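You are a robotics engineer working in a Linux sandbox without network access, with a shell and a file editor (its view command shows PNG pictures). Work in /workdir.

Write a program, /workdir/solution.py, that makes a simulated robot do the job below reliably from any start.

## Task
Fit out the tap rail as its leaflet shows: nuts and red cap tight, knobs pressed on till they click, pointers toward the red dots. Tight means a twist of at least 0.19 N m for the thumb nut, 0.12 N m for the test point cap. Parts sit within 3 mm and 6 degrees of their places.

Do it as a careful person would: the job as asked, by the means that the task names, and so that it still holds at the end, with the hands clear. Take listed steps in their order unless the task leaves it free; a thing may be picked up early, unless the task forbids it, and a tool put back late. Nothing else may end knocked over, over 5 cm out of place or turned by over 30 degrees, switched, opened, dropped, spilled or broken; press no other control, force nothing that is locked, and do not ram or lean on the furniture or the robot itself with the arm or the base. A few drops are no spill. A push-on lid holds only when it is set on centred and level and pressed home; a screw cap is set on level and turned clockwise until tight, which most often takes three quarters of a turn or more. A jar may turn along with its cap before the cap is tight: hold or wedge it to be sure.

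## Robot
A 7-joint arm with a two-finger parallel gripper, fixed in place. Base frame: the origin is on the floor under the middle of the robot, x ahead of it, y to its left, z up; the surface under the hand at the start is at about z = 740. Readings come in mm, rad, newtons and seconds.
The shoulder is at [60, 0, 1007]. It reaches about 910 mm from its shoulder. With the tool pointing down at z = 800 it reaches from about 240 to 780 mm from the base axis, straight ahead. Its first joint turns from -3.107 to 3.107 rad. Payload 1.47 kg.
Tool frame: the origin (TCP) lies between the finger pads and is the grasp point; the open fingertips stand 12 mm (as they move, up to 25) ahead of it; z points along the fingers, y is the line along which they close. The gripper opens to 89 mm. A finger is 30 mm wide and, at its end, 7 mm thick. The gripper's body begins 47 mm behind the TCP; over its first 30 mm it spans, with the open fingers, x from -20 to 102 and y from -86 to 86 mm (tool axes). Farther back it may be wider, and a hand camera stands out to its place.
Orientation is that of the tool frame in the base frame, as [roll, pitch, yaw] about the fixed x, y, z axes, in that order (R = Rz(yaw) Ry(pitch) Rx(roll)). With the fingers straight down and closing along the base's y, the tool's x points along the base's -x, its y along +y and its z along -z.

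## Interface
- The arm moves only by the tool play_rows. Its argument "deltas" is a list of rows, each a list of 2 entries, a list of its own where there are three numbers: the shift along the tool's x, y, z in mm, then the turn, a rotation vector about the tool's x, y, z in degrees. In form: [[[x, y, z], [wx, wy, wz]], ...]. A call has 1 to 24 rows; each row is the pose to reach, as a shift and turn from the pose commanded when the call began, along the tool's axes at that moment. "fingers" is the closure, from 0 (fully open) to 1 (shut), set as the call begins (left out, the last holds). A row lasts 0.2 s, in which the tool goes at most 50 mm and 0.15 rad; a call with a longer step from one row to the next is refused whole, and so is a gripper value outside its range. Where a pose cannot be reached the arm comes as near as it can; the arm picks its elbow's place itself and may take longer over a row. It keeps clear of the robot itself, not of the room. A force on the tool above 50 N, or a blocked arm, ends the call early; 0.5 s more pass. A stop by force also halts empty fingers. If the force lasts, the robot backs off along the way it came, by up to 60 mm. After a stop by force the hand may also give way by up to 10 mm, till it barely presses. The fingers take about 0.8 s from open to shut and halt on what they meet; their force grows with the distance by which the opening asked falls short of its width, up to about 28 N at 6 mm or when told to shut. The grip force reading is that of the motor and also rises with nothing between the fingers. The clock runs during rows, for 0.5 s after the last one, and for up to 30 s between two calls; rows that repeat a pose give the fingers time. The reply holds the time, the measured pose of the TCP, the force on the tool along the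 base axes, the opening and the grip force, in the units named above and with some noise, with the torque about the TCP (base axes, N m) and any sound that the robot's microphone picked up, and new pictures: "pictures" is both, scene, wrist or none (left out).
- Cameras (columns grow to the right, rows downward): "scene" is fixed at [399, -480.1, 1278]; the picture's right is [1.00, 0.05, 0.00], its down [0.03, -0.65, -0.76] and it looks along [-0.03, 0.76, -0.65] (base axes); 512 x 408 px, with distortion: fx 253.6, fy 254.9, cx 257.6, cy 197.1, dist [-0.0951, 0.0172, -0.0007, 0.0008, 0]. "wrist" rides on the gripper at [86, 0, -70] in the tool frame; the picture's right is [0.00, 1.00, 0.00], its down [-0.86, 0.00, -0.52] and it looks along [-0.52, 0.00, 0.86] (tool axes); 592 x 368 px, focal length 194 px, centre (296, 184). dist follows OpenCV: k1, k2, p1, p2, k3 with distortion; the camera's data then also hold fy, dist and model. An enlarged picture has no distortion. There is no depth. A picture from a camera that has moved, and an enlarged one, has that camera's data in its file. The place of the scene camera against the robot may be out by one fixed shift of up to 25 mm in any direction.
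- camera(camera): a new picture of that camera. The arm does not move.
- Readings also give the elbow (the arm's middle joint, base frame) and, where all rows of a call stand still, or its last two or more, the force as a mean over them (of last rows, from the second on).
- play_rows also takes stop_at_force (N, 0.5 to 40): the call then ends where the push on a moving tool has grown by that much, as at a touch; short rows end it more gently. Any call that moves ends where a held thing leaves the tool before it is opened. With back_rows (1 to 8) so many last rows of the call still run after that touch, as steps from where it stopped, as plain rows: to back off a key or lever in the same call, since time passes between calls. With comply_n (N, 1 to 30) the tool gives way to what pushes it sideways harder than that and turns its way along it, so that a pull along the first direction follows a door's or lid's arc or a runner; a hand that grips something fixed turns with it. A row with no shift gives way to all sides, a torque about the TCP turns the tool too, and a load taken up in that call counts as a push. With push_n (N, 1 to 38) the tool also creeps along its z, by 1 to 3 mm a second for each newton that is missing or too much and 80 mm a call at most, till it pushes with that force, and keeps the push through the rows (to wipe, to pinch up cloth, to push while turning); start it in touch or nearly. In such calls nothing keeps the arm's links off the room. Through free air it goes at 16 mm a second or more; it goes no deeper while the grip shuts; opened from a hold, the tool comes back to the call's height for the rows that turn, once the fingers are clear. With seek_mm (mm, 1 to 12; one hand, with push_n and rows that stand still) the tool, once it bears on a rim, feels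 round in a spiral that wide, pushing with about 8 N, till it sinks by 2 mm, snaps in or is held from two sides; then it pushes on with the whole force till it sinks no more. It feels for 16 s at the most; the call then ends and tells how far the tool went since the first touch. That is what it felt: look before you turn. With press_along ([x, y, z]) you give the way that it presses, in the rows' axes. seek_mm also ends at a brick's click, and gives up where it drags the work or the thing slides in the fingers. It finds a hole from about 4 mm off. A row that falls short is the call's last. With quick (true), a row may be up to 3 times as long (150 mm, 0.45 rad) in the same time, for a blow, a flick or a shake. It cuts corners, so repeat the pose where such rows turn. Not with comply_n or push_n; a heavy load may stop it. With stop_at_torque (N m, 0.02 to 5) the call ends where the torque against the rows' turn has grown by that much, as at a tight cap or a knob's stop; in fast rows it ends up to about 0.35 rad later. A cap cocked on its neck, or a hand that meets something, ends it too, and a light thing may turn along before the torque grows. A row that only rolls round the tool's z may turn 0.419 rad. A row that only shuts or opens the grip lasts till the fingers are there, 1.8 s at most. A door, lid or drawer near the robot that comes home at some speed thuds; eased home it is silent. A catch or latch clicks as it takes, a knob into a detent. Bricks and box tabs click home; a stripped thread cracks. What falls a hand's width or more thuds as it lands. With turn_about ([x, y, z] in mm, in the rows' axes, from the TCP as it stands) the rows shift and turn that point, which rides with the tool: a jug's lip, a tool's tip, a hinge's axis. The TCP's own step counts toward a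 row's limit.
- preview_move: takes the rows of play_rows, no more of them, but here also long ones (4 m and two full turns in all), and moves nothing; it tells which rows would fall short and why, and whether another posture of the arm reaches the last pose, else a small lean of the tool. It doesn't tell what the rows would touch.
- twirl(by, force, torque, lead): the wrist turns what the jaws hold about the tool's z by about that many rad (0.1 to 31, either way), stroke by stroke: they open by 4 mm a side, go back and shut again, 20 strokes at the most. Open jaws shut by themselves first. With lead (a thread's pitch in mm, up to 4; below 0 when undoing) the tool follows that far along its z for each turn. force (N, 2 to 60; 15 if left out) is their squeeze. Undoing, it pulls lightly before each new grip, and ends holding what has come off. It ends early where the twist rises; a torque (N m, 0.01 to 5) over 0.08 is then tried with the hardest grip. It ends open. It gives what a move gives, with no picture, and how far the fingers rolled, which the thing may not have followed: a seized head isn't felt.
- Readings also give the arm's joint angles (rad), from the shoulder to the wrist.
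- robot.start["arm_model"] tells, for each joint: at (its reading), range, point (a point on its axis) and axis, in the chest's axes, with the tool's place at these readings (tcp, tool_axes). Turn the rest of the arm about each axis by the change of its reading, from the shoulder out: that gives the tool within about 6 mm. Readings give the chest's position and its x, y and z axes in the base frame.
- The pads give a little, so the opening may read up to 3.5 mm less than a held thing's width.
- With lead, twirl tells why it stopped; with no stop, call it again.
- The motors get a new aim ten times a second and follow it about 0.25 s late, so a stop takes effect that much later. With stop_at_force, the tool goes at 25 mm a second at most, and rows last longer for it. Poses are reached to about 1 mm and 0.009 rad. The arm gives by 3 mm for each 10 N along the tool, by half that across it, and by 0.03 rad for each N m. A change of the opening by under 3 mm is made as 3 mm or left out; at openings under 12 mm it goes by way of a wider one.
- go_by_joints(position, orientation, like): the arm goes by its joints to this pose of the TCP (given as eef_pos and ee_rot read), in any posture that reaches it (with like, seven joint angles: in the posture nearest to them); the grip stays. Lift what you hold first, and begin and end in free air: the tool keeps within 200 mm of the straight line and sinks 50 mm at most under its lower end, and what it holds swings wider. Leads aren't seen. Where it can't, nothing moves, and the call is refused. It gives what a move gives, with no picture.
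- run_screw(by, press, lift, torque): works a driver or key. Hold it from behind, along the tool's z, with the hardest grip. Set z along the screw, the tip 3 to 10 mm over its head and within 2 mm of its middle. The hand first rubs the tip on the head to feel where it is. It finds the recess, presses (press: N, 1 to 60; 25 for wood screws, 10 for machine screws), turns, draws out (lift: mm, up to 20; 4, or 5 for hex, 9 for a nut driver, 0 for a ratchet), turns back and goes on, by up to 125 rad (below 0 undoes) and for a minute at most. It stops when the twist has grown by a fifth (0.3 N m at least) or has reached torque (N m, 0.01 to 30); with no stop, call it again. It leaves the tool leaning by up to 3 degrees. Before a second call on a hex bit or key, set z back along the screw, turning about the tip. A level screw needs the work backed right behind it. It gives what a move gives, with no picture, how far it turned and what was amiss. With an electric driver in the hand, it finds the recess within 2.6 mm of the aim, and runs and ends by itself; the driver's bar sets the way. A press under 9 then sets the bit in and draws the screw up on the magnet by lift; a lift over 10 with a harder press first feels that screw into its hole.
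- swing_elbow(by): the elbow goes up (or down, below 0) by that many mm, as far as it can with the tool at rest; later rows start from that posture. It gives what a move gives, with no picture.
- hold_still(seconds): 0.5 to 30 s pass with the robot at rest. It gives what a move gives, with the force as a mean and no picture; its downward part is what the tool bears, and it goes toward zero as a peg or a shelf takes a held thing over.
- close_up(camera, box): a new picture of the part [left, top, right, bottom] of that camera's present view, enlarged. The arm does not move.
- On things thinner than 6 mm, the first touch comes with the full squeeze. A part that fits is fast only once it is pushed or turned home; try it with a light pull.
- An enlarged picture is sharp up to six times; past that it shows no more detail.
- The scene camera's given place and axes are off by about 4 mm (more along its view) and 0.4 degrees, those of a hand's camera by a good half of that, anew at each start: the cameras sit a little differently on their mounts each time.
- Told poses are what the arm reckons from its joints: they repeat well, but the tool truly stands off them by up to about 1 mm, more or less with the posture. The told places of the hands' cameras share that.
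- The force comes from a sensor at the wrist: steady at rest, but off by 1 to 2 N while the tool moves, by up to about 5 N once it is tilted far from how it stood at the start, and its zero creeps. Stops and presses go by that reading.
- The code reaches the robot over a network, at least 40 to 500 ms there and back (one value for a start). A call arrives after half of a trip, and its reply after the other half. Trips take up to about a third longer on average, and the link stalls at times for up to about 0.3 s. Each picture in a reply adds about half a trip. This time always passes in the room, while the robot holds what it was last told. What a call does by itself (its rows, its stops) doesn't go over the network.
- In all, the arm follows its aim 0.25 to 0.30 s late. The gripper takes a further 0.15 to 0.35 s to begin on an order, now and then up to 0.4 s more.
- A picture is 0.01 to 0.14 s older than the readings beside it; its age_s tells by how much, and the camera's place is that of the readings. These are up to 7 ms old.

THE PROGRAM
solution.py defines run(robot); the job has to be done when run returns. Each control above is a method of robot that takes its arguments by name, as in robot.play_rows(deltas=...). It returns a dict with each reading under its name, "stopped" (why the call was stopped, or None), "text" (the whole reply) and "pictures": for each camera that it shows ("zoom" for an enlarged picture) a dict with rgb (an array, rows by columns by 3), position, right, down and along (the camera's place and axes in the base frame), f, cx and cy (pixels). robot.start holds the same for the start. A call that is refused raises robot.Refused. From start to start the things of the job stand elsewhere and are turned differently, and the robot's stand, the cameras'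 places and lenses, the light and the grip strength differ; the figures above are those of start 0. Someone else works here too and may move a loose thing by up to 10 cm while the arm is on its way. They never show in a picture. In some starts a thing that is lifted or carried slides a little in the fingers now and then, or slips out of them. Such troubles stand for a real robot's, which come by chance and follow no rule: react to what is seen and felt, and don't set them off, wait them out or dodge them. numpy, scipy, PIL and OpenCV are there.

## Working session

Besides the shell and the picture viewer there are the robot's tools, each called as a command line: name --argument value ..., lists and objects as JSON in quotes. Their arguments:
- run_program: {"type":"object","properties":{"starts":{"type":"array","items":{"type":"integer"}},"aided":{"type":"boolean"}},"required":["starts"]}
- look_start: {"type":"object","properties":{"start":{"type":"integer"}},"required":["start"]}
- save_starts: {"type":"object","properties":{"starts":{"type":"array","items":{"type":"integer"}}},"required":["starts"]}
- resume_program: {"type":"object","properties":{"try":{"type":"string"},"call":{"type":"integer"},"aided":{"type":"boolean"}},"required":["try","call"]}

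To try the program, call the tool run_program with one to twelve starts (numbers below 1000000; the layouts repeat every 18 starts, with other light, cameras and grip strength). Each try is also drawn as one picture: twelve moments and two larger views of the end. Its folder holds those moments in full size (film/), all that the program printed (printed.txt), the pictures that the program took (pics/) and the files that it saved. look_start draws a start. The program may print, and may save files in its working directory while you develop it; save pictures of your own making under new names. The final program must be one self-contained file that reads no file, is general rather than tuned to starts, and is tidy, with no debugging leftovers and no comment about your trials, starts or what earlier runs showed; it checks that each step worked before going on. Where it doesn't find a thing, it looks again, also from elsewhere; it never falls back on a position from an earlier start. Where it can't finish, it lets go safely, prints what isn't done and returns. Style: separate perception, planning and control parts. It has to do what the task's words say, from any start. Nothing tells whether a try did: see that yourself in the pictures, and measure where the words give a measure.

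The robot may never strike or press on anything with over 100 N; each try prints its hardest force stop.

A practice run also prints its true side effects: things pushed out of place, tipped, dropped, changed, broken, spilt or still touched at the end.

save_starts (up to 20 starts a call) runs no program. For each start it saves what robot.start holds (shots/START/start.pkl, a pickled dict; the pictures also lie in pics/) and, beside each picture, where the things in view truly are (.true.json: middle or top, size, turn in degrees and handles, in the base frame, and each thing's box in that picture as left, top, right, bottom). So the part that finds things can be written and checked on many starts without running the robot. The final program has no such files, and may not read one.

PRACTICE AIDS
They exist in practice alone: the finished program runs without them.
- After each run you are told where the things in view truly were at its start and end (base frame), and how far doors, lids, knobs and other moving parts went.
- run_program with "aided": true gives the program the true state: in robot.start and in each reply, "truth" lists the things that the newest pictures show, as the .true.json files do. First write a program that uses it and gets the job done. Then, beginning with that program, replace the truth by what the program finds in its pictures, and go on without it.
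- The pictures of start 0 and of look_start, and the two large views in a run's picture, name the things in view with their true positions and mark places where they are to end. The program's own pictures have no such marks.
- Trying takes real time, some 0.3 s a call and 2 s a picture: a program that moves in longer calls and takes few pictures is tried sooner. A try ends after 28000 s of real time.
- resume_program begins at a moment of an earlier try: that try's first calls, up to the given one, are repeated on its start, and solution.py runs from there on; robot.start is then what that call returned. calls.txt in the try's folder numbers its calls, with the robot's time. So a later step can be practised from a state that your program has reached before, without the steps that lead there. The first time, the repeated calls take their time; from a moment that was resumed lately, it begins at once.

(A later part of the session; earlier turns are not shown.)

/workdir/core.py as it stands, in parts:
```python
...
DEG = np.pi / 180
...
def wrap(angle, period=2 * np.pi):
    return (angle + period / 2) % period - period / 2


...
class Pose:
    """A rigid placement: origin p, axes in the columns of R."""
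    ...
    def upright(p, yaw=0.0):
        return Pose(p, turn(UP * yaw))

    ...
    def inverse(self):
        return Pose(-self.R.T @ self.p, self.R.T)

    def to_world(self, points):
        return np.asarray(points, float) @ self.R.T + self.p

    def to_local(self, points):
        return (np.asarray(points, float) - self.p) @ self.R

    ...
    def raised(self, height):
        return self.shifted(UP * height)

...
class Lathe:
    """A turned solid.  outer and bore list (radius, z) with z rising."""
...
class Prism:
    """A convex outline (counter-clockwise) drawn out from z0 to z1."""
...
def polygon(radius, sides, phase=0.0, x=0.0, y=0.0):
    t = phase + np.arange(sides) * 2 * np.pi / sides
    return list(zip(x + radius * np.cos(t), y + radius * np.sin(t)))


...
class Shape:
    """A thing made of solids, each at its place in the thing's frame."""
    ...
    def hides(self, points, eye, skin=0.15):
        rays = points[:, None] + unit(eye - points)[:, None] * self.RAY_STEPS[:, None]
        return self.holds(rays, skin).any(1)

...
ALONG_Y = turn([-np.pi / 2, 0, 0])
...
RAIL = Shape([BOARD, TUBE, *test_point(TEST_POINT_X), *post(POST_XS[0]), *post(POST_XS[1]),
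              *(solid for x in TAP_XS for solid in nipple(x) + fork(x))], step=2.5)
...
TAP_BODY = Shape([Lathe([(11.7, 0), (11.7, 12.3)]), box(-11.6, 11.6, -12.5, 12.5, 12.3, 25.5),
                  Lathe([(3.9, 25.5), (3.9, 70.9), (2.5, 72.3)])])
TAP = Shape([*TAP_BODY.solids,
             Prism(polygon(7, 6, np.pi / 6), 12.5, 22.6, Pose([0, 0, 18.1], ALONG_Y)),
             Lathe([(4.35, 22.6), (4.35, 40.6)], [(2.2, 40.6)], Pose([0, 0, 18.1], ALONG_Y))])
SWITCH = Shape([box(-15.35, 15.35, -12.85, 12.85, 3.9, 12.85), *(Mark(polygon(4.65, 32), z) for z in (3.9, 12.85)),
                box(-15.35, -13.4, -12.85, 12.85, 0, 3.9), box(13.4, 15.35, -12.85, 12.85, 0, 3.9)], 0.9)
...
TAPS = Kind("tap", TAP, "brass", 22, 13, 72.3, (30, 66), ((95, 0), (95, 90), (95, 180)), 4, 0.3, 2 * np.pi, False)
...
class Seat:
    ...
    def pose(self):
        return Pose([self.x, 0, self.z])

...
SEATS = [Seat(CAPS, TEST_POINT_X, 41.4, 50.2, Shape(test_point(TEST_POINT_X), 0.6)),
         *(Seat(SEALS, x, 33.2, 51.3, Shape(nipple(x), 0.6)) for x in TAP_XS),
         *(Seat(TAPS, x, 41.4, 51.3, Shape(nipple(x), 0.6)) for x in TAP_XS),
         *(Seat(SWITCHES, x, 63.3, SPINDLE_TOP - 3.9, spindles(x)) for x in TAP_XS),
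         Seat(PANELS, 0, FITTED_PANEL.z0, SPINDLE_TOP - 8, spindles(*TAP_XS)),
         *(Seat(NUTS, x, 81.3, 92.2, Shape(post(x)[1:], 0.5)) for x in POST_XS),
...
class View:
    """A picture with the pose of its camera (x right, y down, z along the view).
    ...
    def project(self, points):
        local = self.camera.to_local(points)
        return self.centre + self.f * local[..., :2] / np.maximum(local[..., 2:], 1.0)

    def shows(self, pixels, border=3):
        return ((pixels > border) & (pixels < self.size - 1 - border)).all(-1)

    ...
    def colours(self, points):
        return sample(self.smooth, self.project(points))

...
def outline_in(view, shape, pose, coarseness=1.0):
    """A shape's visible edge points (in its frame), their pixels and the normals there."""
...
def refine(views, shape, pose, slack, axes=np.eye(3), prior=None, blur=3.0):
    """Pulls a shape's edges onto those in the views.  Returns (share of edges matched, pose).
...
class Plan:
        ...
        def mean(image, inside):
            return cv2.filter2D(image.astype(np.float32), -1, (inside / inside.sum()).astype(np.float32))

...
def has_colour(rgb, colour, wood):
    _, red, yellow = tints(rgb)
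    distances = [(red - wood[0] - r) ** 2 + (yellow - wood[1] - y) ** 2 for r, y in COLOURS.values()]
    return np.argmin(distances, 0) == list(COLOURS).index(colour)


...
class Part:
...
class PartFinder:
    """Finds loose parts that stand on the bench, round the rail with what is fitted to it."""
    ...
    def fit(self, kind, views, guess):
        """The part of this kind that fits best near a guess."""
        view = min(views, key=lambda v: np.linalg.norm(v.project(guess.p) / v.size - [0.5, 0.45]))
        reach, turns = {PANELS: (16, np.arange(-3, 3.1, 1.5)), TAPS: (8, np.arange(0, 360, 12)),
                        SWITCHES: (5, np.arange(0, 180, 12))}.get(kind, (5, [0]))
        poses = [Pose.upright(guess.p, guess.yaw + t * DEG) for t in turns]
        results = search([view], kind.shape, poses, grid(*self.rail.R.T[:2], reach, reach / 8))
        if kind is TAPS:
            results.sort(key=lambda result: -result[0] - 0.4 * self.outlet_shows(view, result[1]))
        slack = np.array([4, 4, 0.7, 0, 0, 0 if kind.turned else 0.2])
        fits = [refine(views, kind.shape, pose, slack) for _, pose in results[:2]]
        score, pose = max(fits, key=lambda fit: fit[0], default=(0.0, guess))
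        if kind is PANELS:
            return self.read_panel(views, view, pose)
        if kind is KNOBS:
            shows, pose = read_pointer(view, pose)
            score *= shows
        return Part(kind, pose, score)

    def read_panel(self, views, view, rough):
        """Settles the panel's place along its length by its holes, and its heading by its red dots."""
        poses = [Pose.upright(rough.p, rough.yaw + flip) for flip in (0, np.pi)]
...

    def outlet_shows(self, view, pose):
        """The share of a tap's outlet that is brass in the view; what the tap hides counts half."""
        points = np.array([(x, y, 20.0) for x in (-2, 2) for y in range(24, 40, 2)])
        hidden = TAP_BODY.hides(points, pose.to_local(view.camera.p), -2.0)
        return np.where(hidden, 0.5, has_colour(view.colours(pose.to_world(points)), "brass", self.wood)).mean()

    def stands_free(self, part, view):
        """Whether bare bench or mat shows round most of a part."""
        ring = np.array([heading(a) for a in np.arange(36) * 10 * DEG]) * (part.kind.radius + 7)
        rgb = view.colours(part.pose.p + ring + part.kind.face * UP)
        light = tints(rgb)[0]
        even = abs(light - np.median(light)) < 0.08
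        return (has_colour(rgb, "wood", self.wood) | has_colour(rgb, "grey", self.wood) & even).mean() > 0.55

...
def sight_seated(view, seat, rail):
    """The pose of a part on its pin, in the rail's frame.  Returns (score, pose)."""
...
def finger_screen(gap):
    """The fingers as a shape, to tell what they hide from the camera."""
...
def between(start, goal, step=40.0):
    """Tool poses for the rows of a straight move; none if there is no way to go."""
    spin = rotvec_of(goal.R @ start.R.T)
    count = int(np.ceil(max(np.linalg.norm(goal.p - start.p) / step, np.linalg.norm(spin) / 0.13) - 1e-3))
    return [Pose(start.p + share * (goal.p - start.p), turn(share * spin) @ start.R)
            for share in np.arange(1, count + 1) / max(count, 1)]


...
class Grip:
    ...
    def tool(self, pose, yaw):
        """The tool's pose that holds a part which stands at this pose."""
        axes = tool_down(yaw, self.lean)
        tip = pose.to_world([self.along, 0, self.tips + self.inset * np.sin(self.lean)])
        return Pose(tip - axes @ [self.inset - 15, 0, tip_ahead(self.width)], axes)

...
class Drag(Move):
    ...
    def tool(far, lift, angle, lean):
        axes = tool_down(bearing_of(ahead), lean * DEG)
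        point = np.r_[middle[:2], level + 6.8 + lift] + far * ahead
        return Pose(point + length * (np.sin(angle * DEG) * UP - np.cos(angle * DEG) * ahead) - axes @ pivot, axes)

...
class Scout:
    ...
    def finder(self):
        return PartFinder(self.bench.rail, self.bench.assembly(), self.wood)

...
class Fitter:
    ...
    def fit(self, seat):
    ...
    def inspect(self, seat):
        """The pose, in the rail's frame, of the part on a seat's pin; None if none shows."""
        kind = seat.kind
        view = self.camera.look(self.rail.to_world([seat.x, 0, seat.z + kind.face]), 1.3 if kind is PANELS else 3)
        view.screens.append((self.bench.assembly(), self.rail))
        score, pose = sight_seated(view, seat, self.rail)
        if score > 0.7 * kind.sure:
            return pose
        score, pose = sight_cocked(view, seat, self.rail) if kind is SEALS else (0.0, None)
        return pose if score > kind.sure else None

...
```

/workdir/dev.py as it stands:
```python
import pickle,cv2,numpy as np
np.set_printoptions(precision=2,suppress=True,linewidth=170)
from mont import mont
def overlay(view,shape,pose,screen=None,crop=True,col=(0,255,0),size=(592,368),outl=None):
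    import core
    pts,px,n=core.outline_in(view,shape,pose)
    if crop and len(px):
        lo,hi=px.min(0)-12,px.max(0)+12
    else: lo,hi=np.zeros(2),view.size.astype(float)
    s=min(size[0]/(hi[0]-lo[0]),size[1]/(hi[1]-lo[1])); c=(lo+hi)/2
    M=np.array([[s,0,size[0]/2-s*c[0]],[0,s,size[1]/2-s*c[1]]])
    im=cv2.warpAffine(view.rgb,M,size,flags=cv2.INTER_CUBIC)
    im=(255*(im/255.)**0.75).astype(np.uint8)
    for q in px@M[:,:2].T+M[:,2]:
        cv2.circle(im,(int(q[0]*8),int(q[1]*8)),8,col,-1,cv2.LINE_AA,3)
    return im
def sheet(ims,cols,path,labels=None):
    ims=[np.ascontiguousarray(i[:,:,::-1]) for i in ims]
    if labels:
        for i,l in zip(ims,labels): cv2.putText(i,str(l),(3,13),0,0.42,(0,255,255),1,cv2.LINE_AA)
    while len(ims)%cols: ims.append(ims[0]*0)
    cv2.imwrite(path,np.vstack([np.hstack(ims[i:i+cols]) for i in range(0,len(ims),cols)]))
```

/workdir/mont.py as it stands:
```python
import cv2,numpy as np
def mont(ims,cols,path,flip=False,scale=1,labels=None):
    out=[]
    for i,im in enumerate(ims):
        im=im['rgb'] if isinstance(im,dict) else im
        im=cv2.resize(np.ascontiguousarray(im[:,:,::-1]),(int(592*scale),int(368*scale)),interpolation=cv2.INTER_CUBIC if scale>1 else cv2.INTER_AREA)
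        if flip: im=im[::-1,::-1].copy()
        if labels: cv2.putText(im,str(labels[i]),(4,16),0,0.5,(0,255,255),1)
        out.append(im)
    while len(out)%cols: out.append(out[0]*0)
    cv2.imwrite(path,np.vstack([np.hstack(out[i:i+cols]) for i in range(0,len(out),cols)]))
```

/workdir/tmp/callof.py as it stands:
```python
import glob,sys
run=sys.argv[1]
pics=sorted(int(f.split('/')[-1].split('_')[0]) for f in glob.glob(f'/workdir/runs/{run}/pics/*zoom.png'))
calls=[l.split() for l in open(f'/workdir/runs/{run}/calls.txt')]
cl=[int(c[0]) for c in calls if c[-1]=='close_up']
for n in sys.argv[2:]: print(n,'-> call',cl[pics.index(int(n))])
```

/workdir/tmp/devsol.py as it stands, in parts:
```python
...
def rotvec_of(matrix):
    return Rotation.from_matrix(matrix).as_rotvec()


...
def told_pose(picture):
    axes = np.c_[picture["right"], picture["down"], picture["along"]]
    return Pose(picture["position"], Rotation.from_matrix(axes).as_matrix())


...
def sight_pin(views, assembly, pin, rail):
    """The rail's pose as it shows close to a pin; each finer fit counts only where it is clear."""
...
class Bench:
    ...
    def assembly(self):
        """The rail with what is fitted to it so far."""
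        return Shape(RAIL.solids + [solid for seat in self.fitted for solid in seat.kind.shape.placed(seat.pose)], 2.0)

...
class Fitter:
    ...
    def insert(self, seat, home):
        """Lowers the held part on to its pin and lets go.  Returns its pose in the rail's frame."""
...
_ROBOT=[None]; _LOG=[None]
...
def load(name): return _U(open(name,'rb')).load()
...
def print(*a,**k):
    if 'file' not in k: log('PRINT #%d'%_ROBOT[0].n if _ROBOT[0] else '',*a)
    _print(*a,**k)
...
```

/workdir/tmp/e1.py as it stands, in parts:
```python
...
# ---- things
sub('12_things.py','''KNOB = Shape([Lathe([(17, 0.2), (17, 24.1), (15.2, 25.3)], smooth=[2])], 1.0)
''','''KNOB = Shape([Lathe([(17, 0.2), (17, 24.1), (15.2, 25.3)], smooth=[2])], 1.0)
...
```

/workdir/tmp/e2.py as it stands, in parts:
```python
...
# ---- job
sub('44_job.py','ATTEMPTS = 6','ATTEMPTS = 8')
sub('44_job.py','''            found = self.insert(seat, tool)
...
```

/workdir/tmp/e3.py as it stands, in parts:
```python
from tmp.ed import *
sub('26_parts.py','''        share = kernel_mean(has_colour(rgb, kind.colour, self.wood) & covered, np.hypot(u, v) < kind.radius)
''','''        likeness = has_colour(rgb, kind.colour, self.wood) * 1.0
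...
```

```bash
cd /workdir; cat src/30_arm_model.py
```

```text
# =============================================================================
# Planning
# =============================================================================

FULL_GAP = 88.8
CAMERA_IN_TOOL = np.array([86.0, 0.0, -70.0])


def tool_down(yaw, lean=0.0):
    """Tool axes with the camera toward yaw; a positive lean points the fingers that way too."""
    x = heading(yaw)
    return np.c_[x, np.cross(-UP, x), -UP] @ turn([0, lean, 0])


def backed(tool, way):
    """A tool pose drawn back, as nearly straight up as the plane of the pads allows."""
    return tool.shifted(way * unit(UP - tool.R[2, 1] * tool.R[:, 1]))


def tip_ahead(gap):
    """How far the fingertips stand ahead of the TCP; they swing on an arc."""
    return np.sqrt(53.0 ** 2 - ((gap - 19) / 2) ** 2) - 27.8


def tip_corners(gap):
    """The corners of the fingertips in the tool's frame: away from the camera, and toward it."""
    return np.array([(x, 0, tip_ahead(gap)) for x in (-15.0, 15.0)])


def hand_boxes(gap):
    """The hand as boxes (x from, x to, |y| from, |y| to, z of the front face) that reach back."""
    half, tip = gap / 2, tip_ahead(gap)
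    elbow_y, elbow_z = np.interp(gap, [0, 22, 62, 89], [53, 63, 79, 87]), np.interp(
        gap, [0, 22, 40, 62, 89], [-37, -42, -47, -55, -66])
    boxes = [(-16, 16, half, half + 7, tip), (-9, 9, half, half + 14, tip - 9),
             (-15, 15, half - 2, half + 17, tip - 39), (-22, 32, 0, 51, -47), (-38, 38, 0, 51, -105),
             (-57, 0, 0, 18, -79), (72, 112, 0, 15, -65), (0, 80, 0, 12, -86), (-70, 70, 0, 70, -160)]
    for share in np.arange(6) / 6:
        boxes.append((-8, 8, half, half + 18 + (share + 1 / 6) * (elbow_y - half - 18),
                      tip - 43 + share * (elbow_z - tip + 43)))
    return np.array(boxes, float)


def hand_clearance(points, tool, gap):
    """Least distance from the hand to these points, below zero where one lies inside it."""
    x, y, z = tool.to_local(points).T
    near = (abs(x) < 170) & (abs(y) < 150)
    if not near.any():
        return 60.0
    x, y, z = x[near, None], abs(y[near, None]), z[near, None]
    x0, x1, y0, y1, front = hand_boxes(gap).T
    outside = np.stack([np.maximum(x0 - x, x - x1), np.maximum(np.where(y0 > 0, y0 - y, -99), y - y1), z - front])
    distance = np.linalg.norm(np.maximum(outside, 0), axis=0) + np.minimum(outside.max(0), 0)
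    return min(60.0, distance.min())


def blocks_sight(points, tool):
    """Whether any of these points on top of things stands between the hand's camera and the fingertips."""
    x, y, z = tool.to_local(points).T
    line = np.interp(x, [0, CAMERA_IN_TOOL[0]], [tip_ahead(30), CAMERA_IN_TOOL[2]])
    return ((x > 16) & (x < CAMERA_IN_TOOL[0] + 10) & (abs(y) < 15) & (z < line + 14)).any()


def finger_screen(gap):
    """The fingers as a shape, to tell what they hide from the camera."""
    half, tip = gap / 2, tip_ahead(gap)
    solids = []
    for side in (-1, 1):
        for x, thick, back, front in ((16, 7, 40, 0), (9, 14, 45, 9), (15, 18, 70, 39)):
            y0, y1 = sorted((side * (half + 1), side * (half + thick)))
            solids.append(box(-x, x, y0, y1, tip - back, tip - front))
    return Shape(solids)


class Kinematics:
    """The arm as the robot describes it, kept in one upright posture."""

    EASY = np.array([(-2.9, 2.9), (-0.55, 1.9), (-1, 1), (0.62, 2.9), (-2.9, 2.9), (0.2, 2.9), (-2.9, 2.9)])
    WRIST = 247.0
    HOUSING = 80.0
    REACH = 717.0

    def __init__(self, start):
        model = start["arm_model"]
        chest = Pose(start["chest position"], np.transpose(start["chest axes"]))
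        self.rest = np.array(model["at"])
        self.points = chest.to_world(model["point"])
        self.axes = unit(np.array(model["axis"]) @ chest.R.T)
        self.tool = tool_pose(start)
        self.shoulder = self.points[0]

    def bearing(self, point):
        return bearing_of(point - self.shoulder)

    def radius(self, point):
        return np.hypot(*(point - self.shoulder)[:2])

    def stretch(self, tool):
        """How far the wrist is from the shoulder."""
        return np.linalg.norm(tool.p - self.WRIST * tool.R[:, 2] - self.shoulder)

    def above(self, tool, height):
        """The pose raised to a height, and drawn in or pushed out where the arm could not hold it there."""
        tool = tool.raised(max(0.0, height - tool.p[2]))
        outward = heading(self.bearing(tool.p - self.WRIST * tool.R[:, 2]))
        poses = [tool.shifted(shift * outward) for shift in sorted(range(-200, 151, 8), key=abs)]
        poses = [pose for pose in poses if self.stretch(pose) < self.REACH] or [tool]
        return next((pose for pose in poses if self.solve(pose) is not None), poses[0])

    def forward(self, joints):
        """The tool's pose, its Jacobian and the place of each joint."""
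        link, points, axes = Pose(), [], []
        for point, axis, angle in zip(self.points, self.axes, joints - self.rest):
            points.append(link.to_world(point))
            axes.append(link.R @ axis)
            spin = turn(axis * angle)
            link = link @ Pose(point - spin @ point, spin)
        tool = link @ self.tool
        return tool, np.vstack([np.cross(axes, tool.p - np.array(points)).T, np.transpose(axes)]), points

    def solve(self, goal):
        """Joint angles for a tool pose, or None where it is out of comfortable reach."""
        if self.stretch(goal) > self.REACH:
            return None
        bearing = self.bearing(goal.p - self.WRIST * goal.R[:, 2])
        joints = np.array([bearing, 0.3, 0, 1.5, 0, 1.3, wrap(bearing - goal.yaw)])
        for _ in range(25):
            tool, jacobian, _ = self.forward(joints)
            error = np.r_[(goal.p - tool.p) / 300, cv2.Rodrigues(goal.R @ tool.R.T)[0].ravel()]
            if abs(error).max() < 5e-4:
                joints[6] = wrap(joints[6])
                return joints if ((joints > self.EASY[:, 0]) & (joints < self.EASY[:, 1])).all() else None
            jacobian[:3] /= 300
            jacobian[:, 2] = 0
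            step = jacobian.T @ np.linalg.solve(jacobian @ jacobian.T + 1e-4 * np.eye(6), error)
            joints = joints + step * min(1, 0.5 / abs(step).max())
        return None

    def wrist_is_clear(self, joints, points, level):
        """Whether the housing of the sixth joint stays over the bench and these points on top of things."""
        middle = self.forward(joints)[2][5]
        under = points[np.linalg.norm((points - middle)[:, :2], axis=1) < self.HOUSING]
        return middle[2] - self.HOUSING > under[:, 2].max(initial=level + 10)

    def sweep(self, start, start_joints, goal, goal_joints):
        """Tool poses for rows that go round the shoulder and keep the wrist off its stop."""
        swing = wrap(self.bearing(goal.p) - self.bearing(start.p))
        roll = swing - (goal_joints[6] - start_joints[6])
        roll += wrap(goal.yaw - start.yaw - roll)
        lean = rotvec_of(turn(-UP * roll) @ goal.R @ start.R.T)
        way = max(abs(swing) * 750 + np.linalg.norm(goal.p - start.p), 350 * (abs(roll) + np.linalg.norm(lean)))
        count = int(way / 45) + 1
        poses = []
        for share in np.arange(1, count + 1) / count:
            radius = (1 - share) * self.radius(start.p) + share * self.radius(goal.p)
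            point = self.shoulder + radius * heading(self.bearing(start.p) + share * swing)
            point[2] = (1 - share) * start.p[2] + share * goal.p[2]
            poses.append(Pose(point, turn(UP * roll * share) @ turn(lean * share) @ start.R))
        return poses


def between(start, goal, step=40.0):
    """Tool poses for the rows of a straight move; none if there is no way to go."""
    spin = rotvec_of(goal.R @ start.R.T)
    count = int(np.ceil(max(np.linalg.norm(goal.p - start.p) / step, np.linalg.norm(spin) / 0.13) - 1e-3))
    return [Pose(start.p + share * (goal.p - start.p), turn(share * spin) @ start.R)
            for share in np.arange(1, count + 1) / max(count, 1)]


def tool_pose(reading):
    return Pose(reading["eef_pos"], Rotation.from_euler("xyz", reading["ee_rot"]).as_matrix())


def viewpoint(target, axes, distance, sight):
    """The tool pose that puts the target this far from the camera, at the angle sight from the tool's z."""
    line = np.array([-np.sin(sight), 0, np.cos(sight)])
    return Pose(target - axes @ (CAMERA_IN_TOOL + distance * line), axes)
```

```bash
cd /workdir; python3 tmp/callof.py 080_start101 727 734 766; sed -n '690,704p' runs/080_start101/calls.txt; cat > tmp/t13.py <<'EOF'
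import pickle,sys,json
from dev import *
from core import *
import core
D=pickle.load(open('/workdir/tmp/taps.pkl','rb'))
def view_of(r):
    n,rgb,c,t,fl,ce,gap=r
    v=View(dict(rgb=cv2.imdecode(rgb,1),f=fl,cx=ce[0]+.5,cy=ce[1]+.5),Pose(*c),Pose(*t)); v.screens=[(finger_screen(gap),v.tool)]; return v
OUTLET=Shape(TAP.solids[-1:],0.8)
def shares(view,pose,wood):
    out=[]
    for xs in ((-2,2),(-9,9)):
        pts=np.array([(x,y,19.0) for x in xs for y in range(26,40,2)]); w=pose.to_world(pts)
        hid=TAP_BODY.hides(pts,pose.to_local(view.camera.p),-2.0)|~view.shows(view.project(w))
        for sc,pl in view.screens: hid|=sc.hides(pl.to_local(w),pl.to_local(view.camera.p),-0.5)
        br=has_colour(view.colours(w),'brass',wood)
        out+=[(br&~hid).mean(),hid.mean()]
    view.screens.append((TAP_BODY,pose))
    n=len(outline_in(view,OUTLET,pose)[0]); e=refine([view],OUTLET,pose,np.array([.7,.7,.7,0,0,.02]))[0]
    view.screens.pop()
    return out+[e,n]
def poses(d):
    rail=Pose(*d['rail']); seat=SEATS[d['i']]; V=[view_of(r) for r in d['views']]
    seated=rail@sight_seated(V[4],seat,rail)[1]
    held=refine([V[3]],TAP,(rail@seat.pose).raised(seat.depth+14),np.array([1.5,1.5,1.5,0,0,.03]),blur=8)[1]
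    inh=V[3].tool.inverse()@held
    high=V[2].tool@inh
    stand=V[1].tool@inh; stand=refine([V[0],V[1]],TAP,Pose.upright(stand.p,stand.yaw),np.array([2,2,2,0,0,.05]),blur=8)[1]
    return V,[stand,stand,high,held,seated]
def one(d):
    V,P=poses(d)
    return [[shares(v,p@Pose.upright([0,0,0],k*np.pi/2),d['wood']) for k in range(4)] for v,p in zip(V,P)]
if __name__=='__main__':
    from multiprocessing import Pool
    with Pool(2) as Q: R=np.array(Q.map(one,D))
    np.save('tmp/taps.npy',R)
EOF
time OMP_NUM_THREADS=1 timeout 560 ./py tmp/t13.py
```

```text
727 -> call 677
734 -> call 682
766 -> call 714
690 1270.1 s play_rows
691 1271.0 s play_rows
692 1272.2 s play_rows
693 1273.8 s play_rows
694 1278.4 s play_rows
695 1279.1 s play_rows
696 1279.2 s close_up
697 1280.6 s play_rows
698 1281.4 s play_rows
699 1281.4 s close_up
700 1284.0 s play_rows
701 1285.2 s play_rows
702 1287.4 s play_rows
703 1291.8 s play_rows
704 1293.3 s play_rows
real	0m42.960s
user	1m23.528s
sys	0m0.676s
```

```bash
cd /workdir; sed -n '676,684p' runs/080_start101/calls.txt; cat > tmp/t14.py <<'EOF'
import pickle,numpy as np
np.set_printoptions(precision=2,suppress=True,linewidth=170)
D=pickle.load(open('tmp/taps.pkl','rb')); R=np.load('tmp/taps.npy')  # case, view, k, [axis,hid,flank,hid,edge,n]
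bad=[i for i,d in enumerate(D) if d['run']=='081_start104' and d['i']==5][0]
good=np.arange(len(D))!=bad
q=lambda a:np.percentile(a,[0,2,10,50,90,98,100])
for v,name in enumerate(['look','between','high','held','seated']):
    r=R[good,v]; print(name,'hidden of true',q(r[:,0,1]))
    vis=r[...,1]<.5
    S=(r[...,0]+.5*r[...,1])-r[...,2]
    for nm,A in (('axis',r[...,0]/np.maximum(1-r[...,1],.01)),('flank',r[...,2]),('edge',r[...,4])):
        print('   ',nm,'true',q(A[:,0][vis[:,0]]),'false',q(A[:,1:][vis[:,1:]]))
    print('    margin',q(S[:,0]-S[:,1:].max(1)))
    print('    bad',R[bad,v].round(2).tolist())
EOF
python3 tmp/t14.py
```

```text
676 1218.5 s play_rows
677 1218.5 s close_up
678 1249.7 s play_rows
679 1251.0 s play_rows
680 1254.6 s play_rows
681 1255.6 s play_rows
682 1255.7 s close_up
683 1260.3 s play_rows
684 1261.4 s play_rows
look hidden of true [0.   0.   0.   0.   0.   0.   0.14]
    axis true [0.42 0.5  1.   1.   1.   1.   1.  ] false [0.   0.   0.   0.   0.   0.   0.71]
    flank true [0.   0.   0.   0.   0.   0.   0.14] false [0.  0.  0.  0.  0.  0.  0.5]
    edge true [0.42 0.51 0.56 0.65 0.69 0.71 0.73] false [0.   0.   0.01 0.02 0.06 0.13 0.2 ]
    margin [0.04 0.11 0.5  0.61 0.96 1.   1.  ]
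    bad [[1.0, 0.0, 0.57, 0.0, 0.14, 114.0], [0.0, 0.0, 0.0, 0.0, 0.12, 98.0], [0.07, 0.93, 0.0, 0.5, 0.22, 55.0], [0.0, 0.0, 0.0, 0.0, 0.06, 98.0]]
between hidden of true [0.   0.   0.   0.   0.   0.16 1.  ]
    axis true [0.57 0.79 1.   1.   1.   1.   1.  ] false [0. 0. 0. 0. 0. 0. 0.]
    flank true [0.   0.   0.   0.   0.   0.   0.14] false [0. 0. 0. 0. 0. 0. 0.]
    edge true [0.38 0.49 0.52 0.61 0.65 0.69 0.73] false [0.   0.   0.01 0.02 0.07 0.16 0.22]
    margin [0.   0.21 0.5  0.5  0.68 0.76 1.  ]
    bad [[0.93, 0.0, 0.36, 0.0, 0.08, 114.0], [0.0, 0.0, 0.0, 0.07, 0.08, 69.0], [0.14, 0.86, 0.0, 0.5, 0.24, 43.0], [0.0, 0.07, 0.0, 0.43, 0.0, 47.0]]
high hidden of true [0. 0. 0. 0. 0. 1. 1.]
    axis true [0.57 0.7  1.   1.   1.   1.   1.  ] false [0.  0.  0.  0.  0.  0.  0.5]
    flank true [0.   0.   0.   0.   0.07 0.18 0.5 ] false [0.  0.  0.  0.  0.  0.  0.5]
    edge true [0.41 0.45 0.5  0.55 0.59 0.62 0.65] false [0.   0.01 0.01 0.03 0.11 0.15 0.31]
    margin [0.   0.   0.36 0.5  0.5  0.5  0.5 ]
    bad [[0.0, 0.0, 0.07, 0.0, 0.08, 114.0], [0.0, 0.0, 0.0, 0.0, 0.02, 97.0], [0.0, 1.0, 0.0, 1.0, 0.0, 0.0], [0.0, 0.0, 0.0, 0.5, 0.12, 97.0]]
held hidden of true [0.   0.   0.   0.   0.   0.59 1.  ]
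    axis true [0.57 0.78 1.   1.   1.   1.   1.  ] false [0.   0.   0.   0.   0.   0.07 0.71]
    flank true [0.   0.   0.   0.   0.   0.07 0.07] false [0.   0.   0.   0.   0.   0.   0.43]
    edge true [0.44 0.48 0.52 0.57 0.61 0.65 0.69] false [0.01 0.01 0.02 0.05 0.15 0.28 0.4 ]
    margin [0.07 0.21 0.43 0.5  0.5  0.5  0.68]
    bad [[0.0, 0.0, 0.0, 0.0, 0.13, 114.0], [0.0, 0.0, 0.0, 0.0, 0.02, 97.0], [0.0, 1.0, 0.0, 1.0, 0.0, 0.0], [0.0, 0.0, 0.0, 0.0, 0.05, 97.0]]
seated hidden of true [0.   0.   0.   0.   0.   0.16 1.  ]
    axis true [0.71 0.86 1.   1.   1.   1.   1.  ] false [0.   0.   0.   0.   0.   0.   0.07]
    flank true [0. 0. 0. 0. 0. 0. 0.] false [0.   0.   0.   0.   0.   0.   0.07]
    edge true [0.44 0.45 0.48 0.54 0.58 0.63 0.66] false [0.01 0.03 0.17 0.26 0.3  0.33 0.56]
    margin [0.21 0.43 0.5  0.54 0.71 0.75 0.79]
    bad [[0.0, 0.0, 0.0, 0.0, 0.17, 114.0], [0.0, 0.0, 0.0, 0.0, 0.25, 98.0], [0.0, 1.0, 0.0, 1.0, 0.29, 44.0], [0.0, 0.0, 0.0, 0.0, 0.26, 98.0]]
```

```bash
cd /workdir; cat > tmp/e.py <<'EOF'
from tmp.ed import *
sub('12_things.py','''TAP = Shape([*TAP_BODY.solids,
             Prism(polygon(7, 6, np.pi / 6), 12.5, 22.6, Pose([0, 0, 18.1], ALONG_Y)),
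             Lathe([(4.35, 22.6), (4.35, 40.6)], [(2.2, 40.6)], Pose([0, 0, 18.1], ALONG_Y))])
''','''OUTLET = Shape([Lathe([(4.35, 22.6), (4.35, 40.6)], [(2.2, 40.6)], Pose([0, 0, 18.1], ALONG_Y))], 0.8)
TAP = Shape([*TAP_BODY.solids, Prism(polygon(7, 6, np.pi / 6), 12.5, 22.6, Pose([0, 0, 18.1], ALONG_Y)),
             *OUTLET.solids])
''')
between('26_parts.py','    def outlet_shows(self, view, pose):','    def stands_free','''    def outlet_colour(self, view, pose):
        """The shares of a tap's outlet that show as brass in the view, and that the tap itself hides."""
        points = np.array([(x, y, 20.0) for x in (-2, 2) for y in range(24, 40, 2)])
        hidden = TAP_BODY.hides(points, pose.to_local(view.camera.p), -2.0)
        return (has_colour(view.colours(pose.to_world(points)), "brass", self.wood) & ~hidden).mean(), hidden.mean()

    def read_outlet(self, view, pose):
        """A tap's pose, turned by quarters to where its outlet is.  Brass without the outlet's outline is not it."""
        def support(quarters):
            turned = pose @ Pose.upright([0, 0, 0], quarters * np.pi / 2)
            brass, hidden = self.outlet_colour(view, turned)
            outline = refine([view], OUTLET, turned, np.array([0.7, 0.7, 0.7, 0, 0, 0.02]))[0]
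            return 1.5 * brass * np.clip(4 * outline - 0.6, 0, 1) + 0.5 * hidden + 0.2 * (quarters == 0)

        return pose @ Pose.upright([0, 0, 0], max(range(4), key=support) * np.pi / 2)

''')
sub('26_parts.py','''            results.sort(key=lambda result: -result[0] - 0.4 * self.outlet_shows(view, result[1]))
''','''            results.sort(key=lambda result: -result[0] - np.dot([0.4, 0.2], self.outlet_colour(view, result[1])))
''')
sub('26_parts.py','''            score *= shows
        return Part(kind, pose, score)
''','''            score *= shows
        if kind is TAPS:
            score, pose = refine(views, TAP, self.read_outlet(view, pose), slack)
        return Part(kind, pose, score)
''')
sub('44_job.py','''        if score > 0.7 * kind.sure:
            return pose
''','''        if kind is TAPS:
            pose = self.rail.inverse() @ self.handler.scout.finder.read_outlet(view, self.rail @ pose)
        if score > 0.7 * kind.sure:
            return pose
''')
EOF
./py tmp/e.py; ./mkcore; cat core.py devrun.py > tmp/devsol.py
cat > tmp/t15.py <<'EOF'
from tmp.t13 import *
def one(d):
    V,P=poses(d); F=PartFinder(Pose(*d['rail']),RAIL,d['wood']); out=[]
    for j in (0,4):
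        v,p=V[j],P[j]
        if j==4: v.screens.append((RAIL,F.rail))
        for k in range(4):
            q=p@Pose.upright([0,0,0],k*np.pi/2)
            if k: q=refine([v],TAP,q,np.array([.2,.2,2,0,0,.05]) if j else np.array([4,4,.7,0,0,.2]))[1]
            out.append(wrap(F.read_outlet(v,q).yaw-p.yaw)/DEG)
    part=F.fit(TAPS,[V[0]],Pose(P[0].p+[2,-1,0],F.rail.R))
    return out+[wrap(part.pose.yaw-P[0].yaw)/DEG,part.score*100]
if __name__=='__main__':
    from multiprocessing import Pool
    with Pool(2) as Q: R=np.array(Q.map(one,D))
    for d,r in zip(D,R):
        if abs(r[:9]).max()>8 or r[9]<35: print(d['run'],d['i'],r.round())
    print(np.percentile(abs(R[:,8]),[50,90,98]),np.percentile(R[:,9],[0,2,50]))
EOF
time OMP_NUM_THREADS=1 timeout 560 ./py tmp/t15.py
```

```text
037_start30 4 [   0.   -5.   -0.   -5.    0.   -2. -180.  -90.    0.   63.]
037_start33 5 [   0.    3.    1. -175.    0.    1.   -0.   -0.    0.   71.]
042_start48 4 [  0.  -4.   2.  -4.   0.  88.  -1. -88.   0.  72.]
052_start64 4 [   0.   -1.   -0.   -4.    0.   87. -180.  -89.   -0.   71.]
081_start104 5 [ 180.  179. -180. -180. -180.  180.  179. -180. -180.   40.]
[0.14 0.27 0.42] [39.62 47.63 64.85]
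real	2m2.085s
user	3m56.222s
sys	0m1.813s
```

```bash
cd /workdir; cat > tmp/fin.py <<'EOF'
"""views of a final (unlogged) run, with the calibration of a logged run of the same start"""
import sys,json
sys.path.insert(0,'/workdir/tmp')
import devsol as S
from devsol import *
from dev import *
import builtins; print=builtins.print
S._ROBOT[0]=object()
class U(S._U):
    def find_class(self,m,n):
        return getattr(S,n) if m in('solution','__main__','devsol') or hasattr(S,n) and m.split('.')[0] not in('numpy','scipy','builtins','copyreg','functools') else super().find_class(m,n)
def fitter_of(run,i): return U(open('/workdir/runs/%s/ck%d.pkl'%(run,i),'rb')).load()[0]
def view_of(run,n,f,gap):
    j=json.load(open('/workdir/runs/%s/pics/%03d_zoom.json'%(run,n))); j['rgb']=cv2.imread('/workdir/runs/%s/pics/%03d_zoom.png'%(run,n))[:,:,::-1].copy()
    j=j.get('camera',j) if 'position' not in j else j
    w=json.load(open('/workdir/runs/%s/pics/000_wrist.json'%run))
    k=f.arm.kinematics; told=k.tool.inverse()@told_pose(w)
    tool=told_pose(j)@told.inverse()
    v=View(j,tool@f.camera.mount,tool); v.screens=[(finger_screen(gap),tool)]; return v
EOF
head -c 600 runs/080_start103/pics/405_zoom.json; cat > tmp/t16.py <<'EOF'
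from tmp.fin import *
f=fitter_of('081_start103',5); b=f.bench; ims=[]
for n,i in ((350,4),(377,5),(381,5),(405,5),(409,5),(433,5),(461,5),(490,5),(494,5),(495,5),(522,6)):
    v=view_of('080_start103',n,f,15); v.screens.append((b.assembly(),b.rail))
    s,p=sight_seated(v,SEATS[i],b.rail)
    s2,q=refine([v],TAP,b.rail@p,np.array([1.5,1.5,2,.03,.03,.05]),blur=6)
    print(n,round(s,2),p.p-SEATS[i].pose.p,round(p.yaw/DEG,1),'| free',round(s2,2),(b.rail.inverse()@q).p-SEATS[i].pose.p,rotvec_of((b.rail.inverse()@q).R)/DEG)
for a,c in ((365,368),(393,396),(421,424),(449,452),(477,480)):
    vs=[view_of('080_start103',n,f,8) for n in (a,c)]
    held=refine([vs[1]],TAP,(b.rail@SEATS[5].pose).raised(SEATS[5].depth+14),np.array([1.5,1.5,1.5,0,0,.03]),blur=8)[1]
    inh=vs[1].tool.inverse()@held
    for v in vs: v.screens.append((TAP,v.tool@inh))
    r=sight_pin(vs,b.assembly(),SEATS[5].pin,b.rail); print(a,'pin',b.rail.R.T@(r.p-b.rail.p),'held',b.rail.to_local(held.p),inh.p)
EOF
./py tmp/t16.py
```

```text
{"position": [676.9, 129.1, 932.9], "right": [0.1628, -0.9867, 0.0014], "down": [-0.8423, -0.1383, 0.521], "along": [-0.5139, -0.086, -0.8536], "f": 583.4, "cx": 302.6, "cy": 159.0, "age_s": 0.016}350 0.0 [0. 0. 0.] 0.0 | free 0.73 [-0.33 -1.14  0.25] [ 0.09  0.37 -0.85]
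377 0.58 [ 0.23 -0.06  5.84] 0.6 | free 0.71 [ 0.04 -1.8   3.86] [-0.77  0.45  0.15]
381 0.59 [ 0.38 -0.02  6.65] 0.6 | free 0.73 [ 0.23 -2.    4.1 ] [-0.88  0.46  0.12]
405 0.55 [ 0.4 -0.1  7.6] -0.2 | free 0.62 [ 0.34 -1.97  4.32] [ 0.38  0.44 -0.42]
409 0.56 [ 0.39 -0.06  7.06] -0.2 | free 0.72 [ 0.35 -2.18  4.15] [-0.64  0.27 -0.56]
433 0.58 [ 0.27 -0.3   5.71] -0.2 | free 0.71 [ 0.34 -2.06  3.96] [-0.45  0.08 -0.2 ]
461 0.59 [ 0.15 -0.09  6.36] 0.1 | free 0.7 [ 0.08 -2.07  3.97] [-0.8   0.29 -0.24]
490 0.56 [ 0.36 -0.17  7.84] 0.1 | free 0.63 [ 0.39 -1.38  4.57] [ 1.38  0.35 -0.04]
494 0.61 [ 0.32 -0.2   6.04] -0.2 | free 0.73 [ 0.37 -1.91  3.78] [-0.56  0.08 -0.45]
495 0.61 [ 0.32 -0.39  5.1 ] -0.4 | free 0.73 [ 0.37 -1.91  3.69] [-0.54  0.08 -0.46]
522 0.59 [ 0.25 -0.34  2.31] -0.7 | free 0.7 [ 0.35 -1.83  0.62] [-0.1   0.08 -0.7 ]
365 pin [-0.19 -2.27  0.1 ] held [ 0.57 -2.03 65.47] [ 0.37  0.28 56.19]
393 pin [ 0.28 -2.57 -0.04] held [ 0.84 -1.28 65.62] [ 0.64  0.28 54.79]
421 pin [ 0.35 -2.64 -0.01] held [ 0.97 -1.51 65.55] [ 1.16  0.33 54.51]
449 pin [ 0.14 -2.56  0.17] held [ 0.47 -1.29 65.41] [ 1.52  0.08 54.35]
477 pin [ 0.28 -2.58  0.17] held [ 0.7  -1.57 64.91] [ 0.3   0.32 54.98]
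```

```bash
cd /workdir; ls; wc -l src/*; cat mkcore mkexp; cat exp.py | head
```

```text
core.py
dev.py
devrun.py
exp.py
lastpics
lib0.py
lib1.py
mkcore
mkexp
mont.py
pics
py
runs
shots
solution.py
src
start0
tmp
    90 src/00_head.py
   153 src/10_solids.py
   144 src/12_things.py
   188 src/20_view.py
   122 src/24_rail.py
   398 src/26_parts.py
   179 src/30_arm_model.py
   419 src/34_plans.py
   178 src/40_arm.py
   165 src/42_scout.py
   217 src/43_handler.py
   205 src/44_job.py
  2458 total
#!/bin/bash
cd /workdir; cat src/[0-4]*.py > core.py
#!/bin/bash
cd /workdir; ./mkcore; cat core.py devrun.py exp.py > solution.py; python3 -c "import solution"
```

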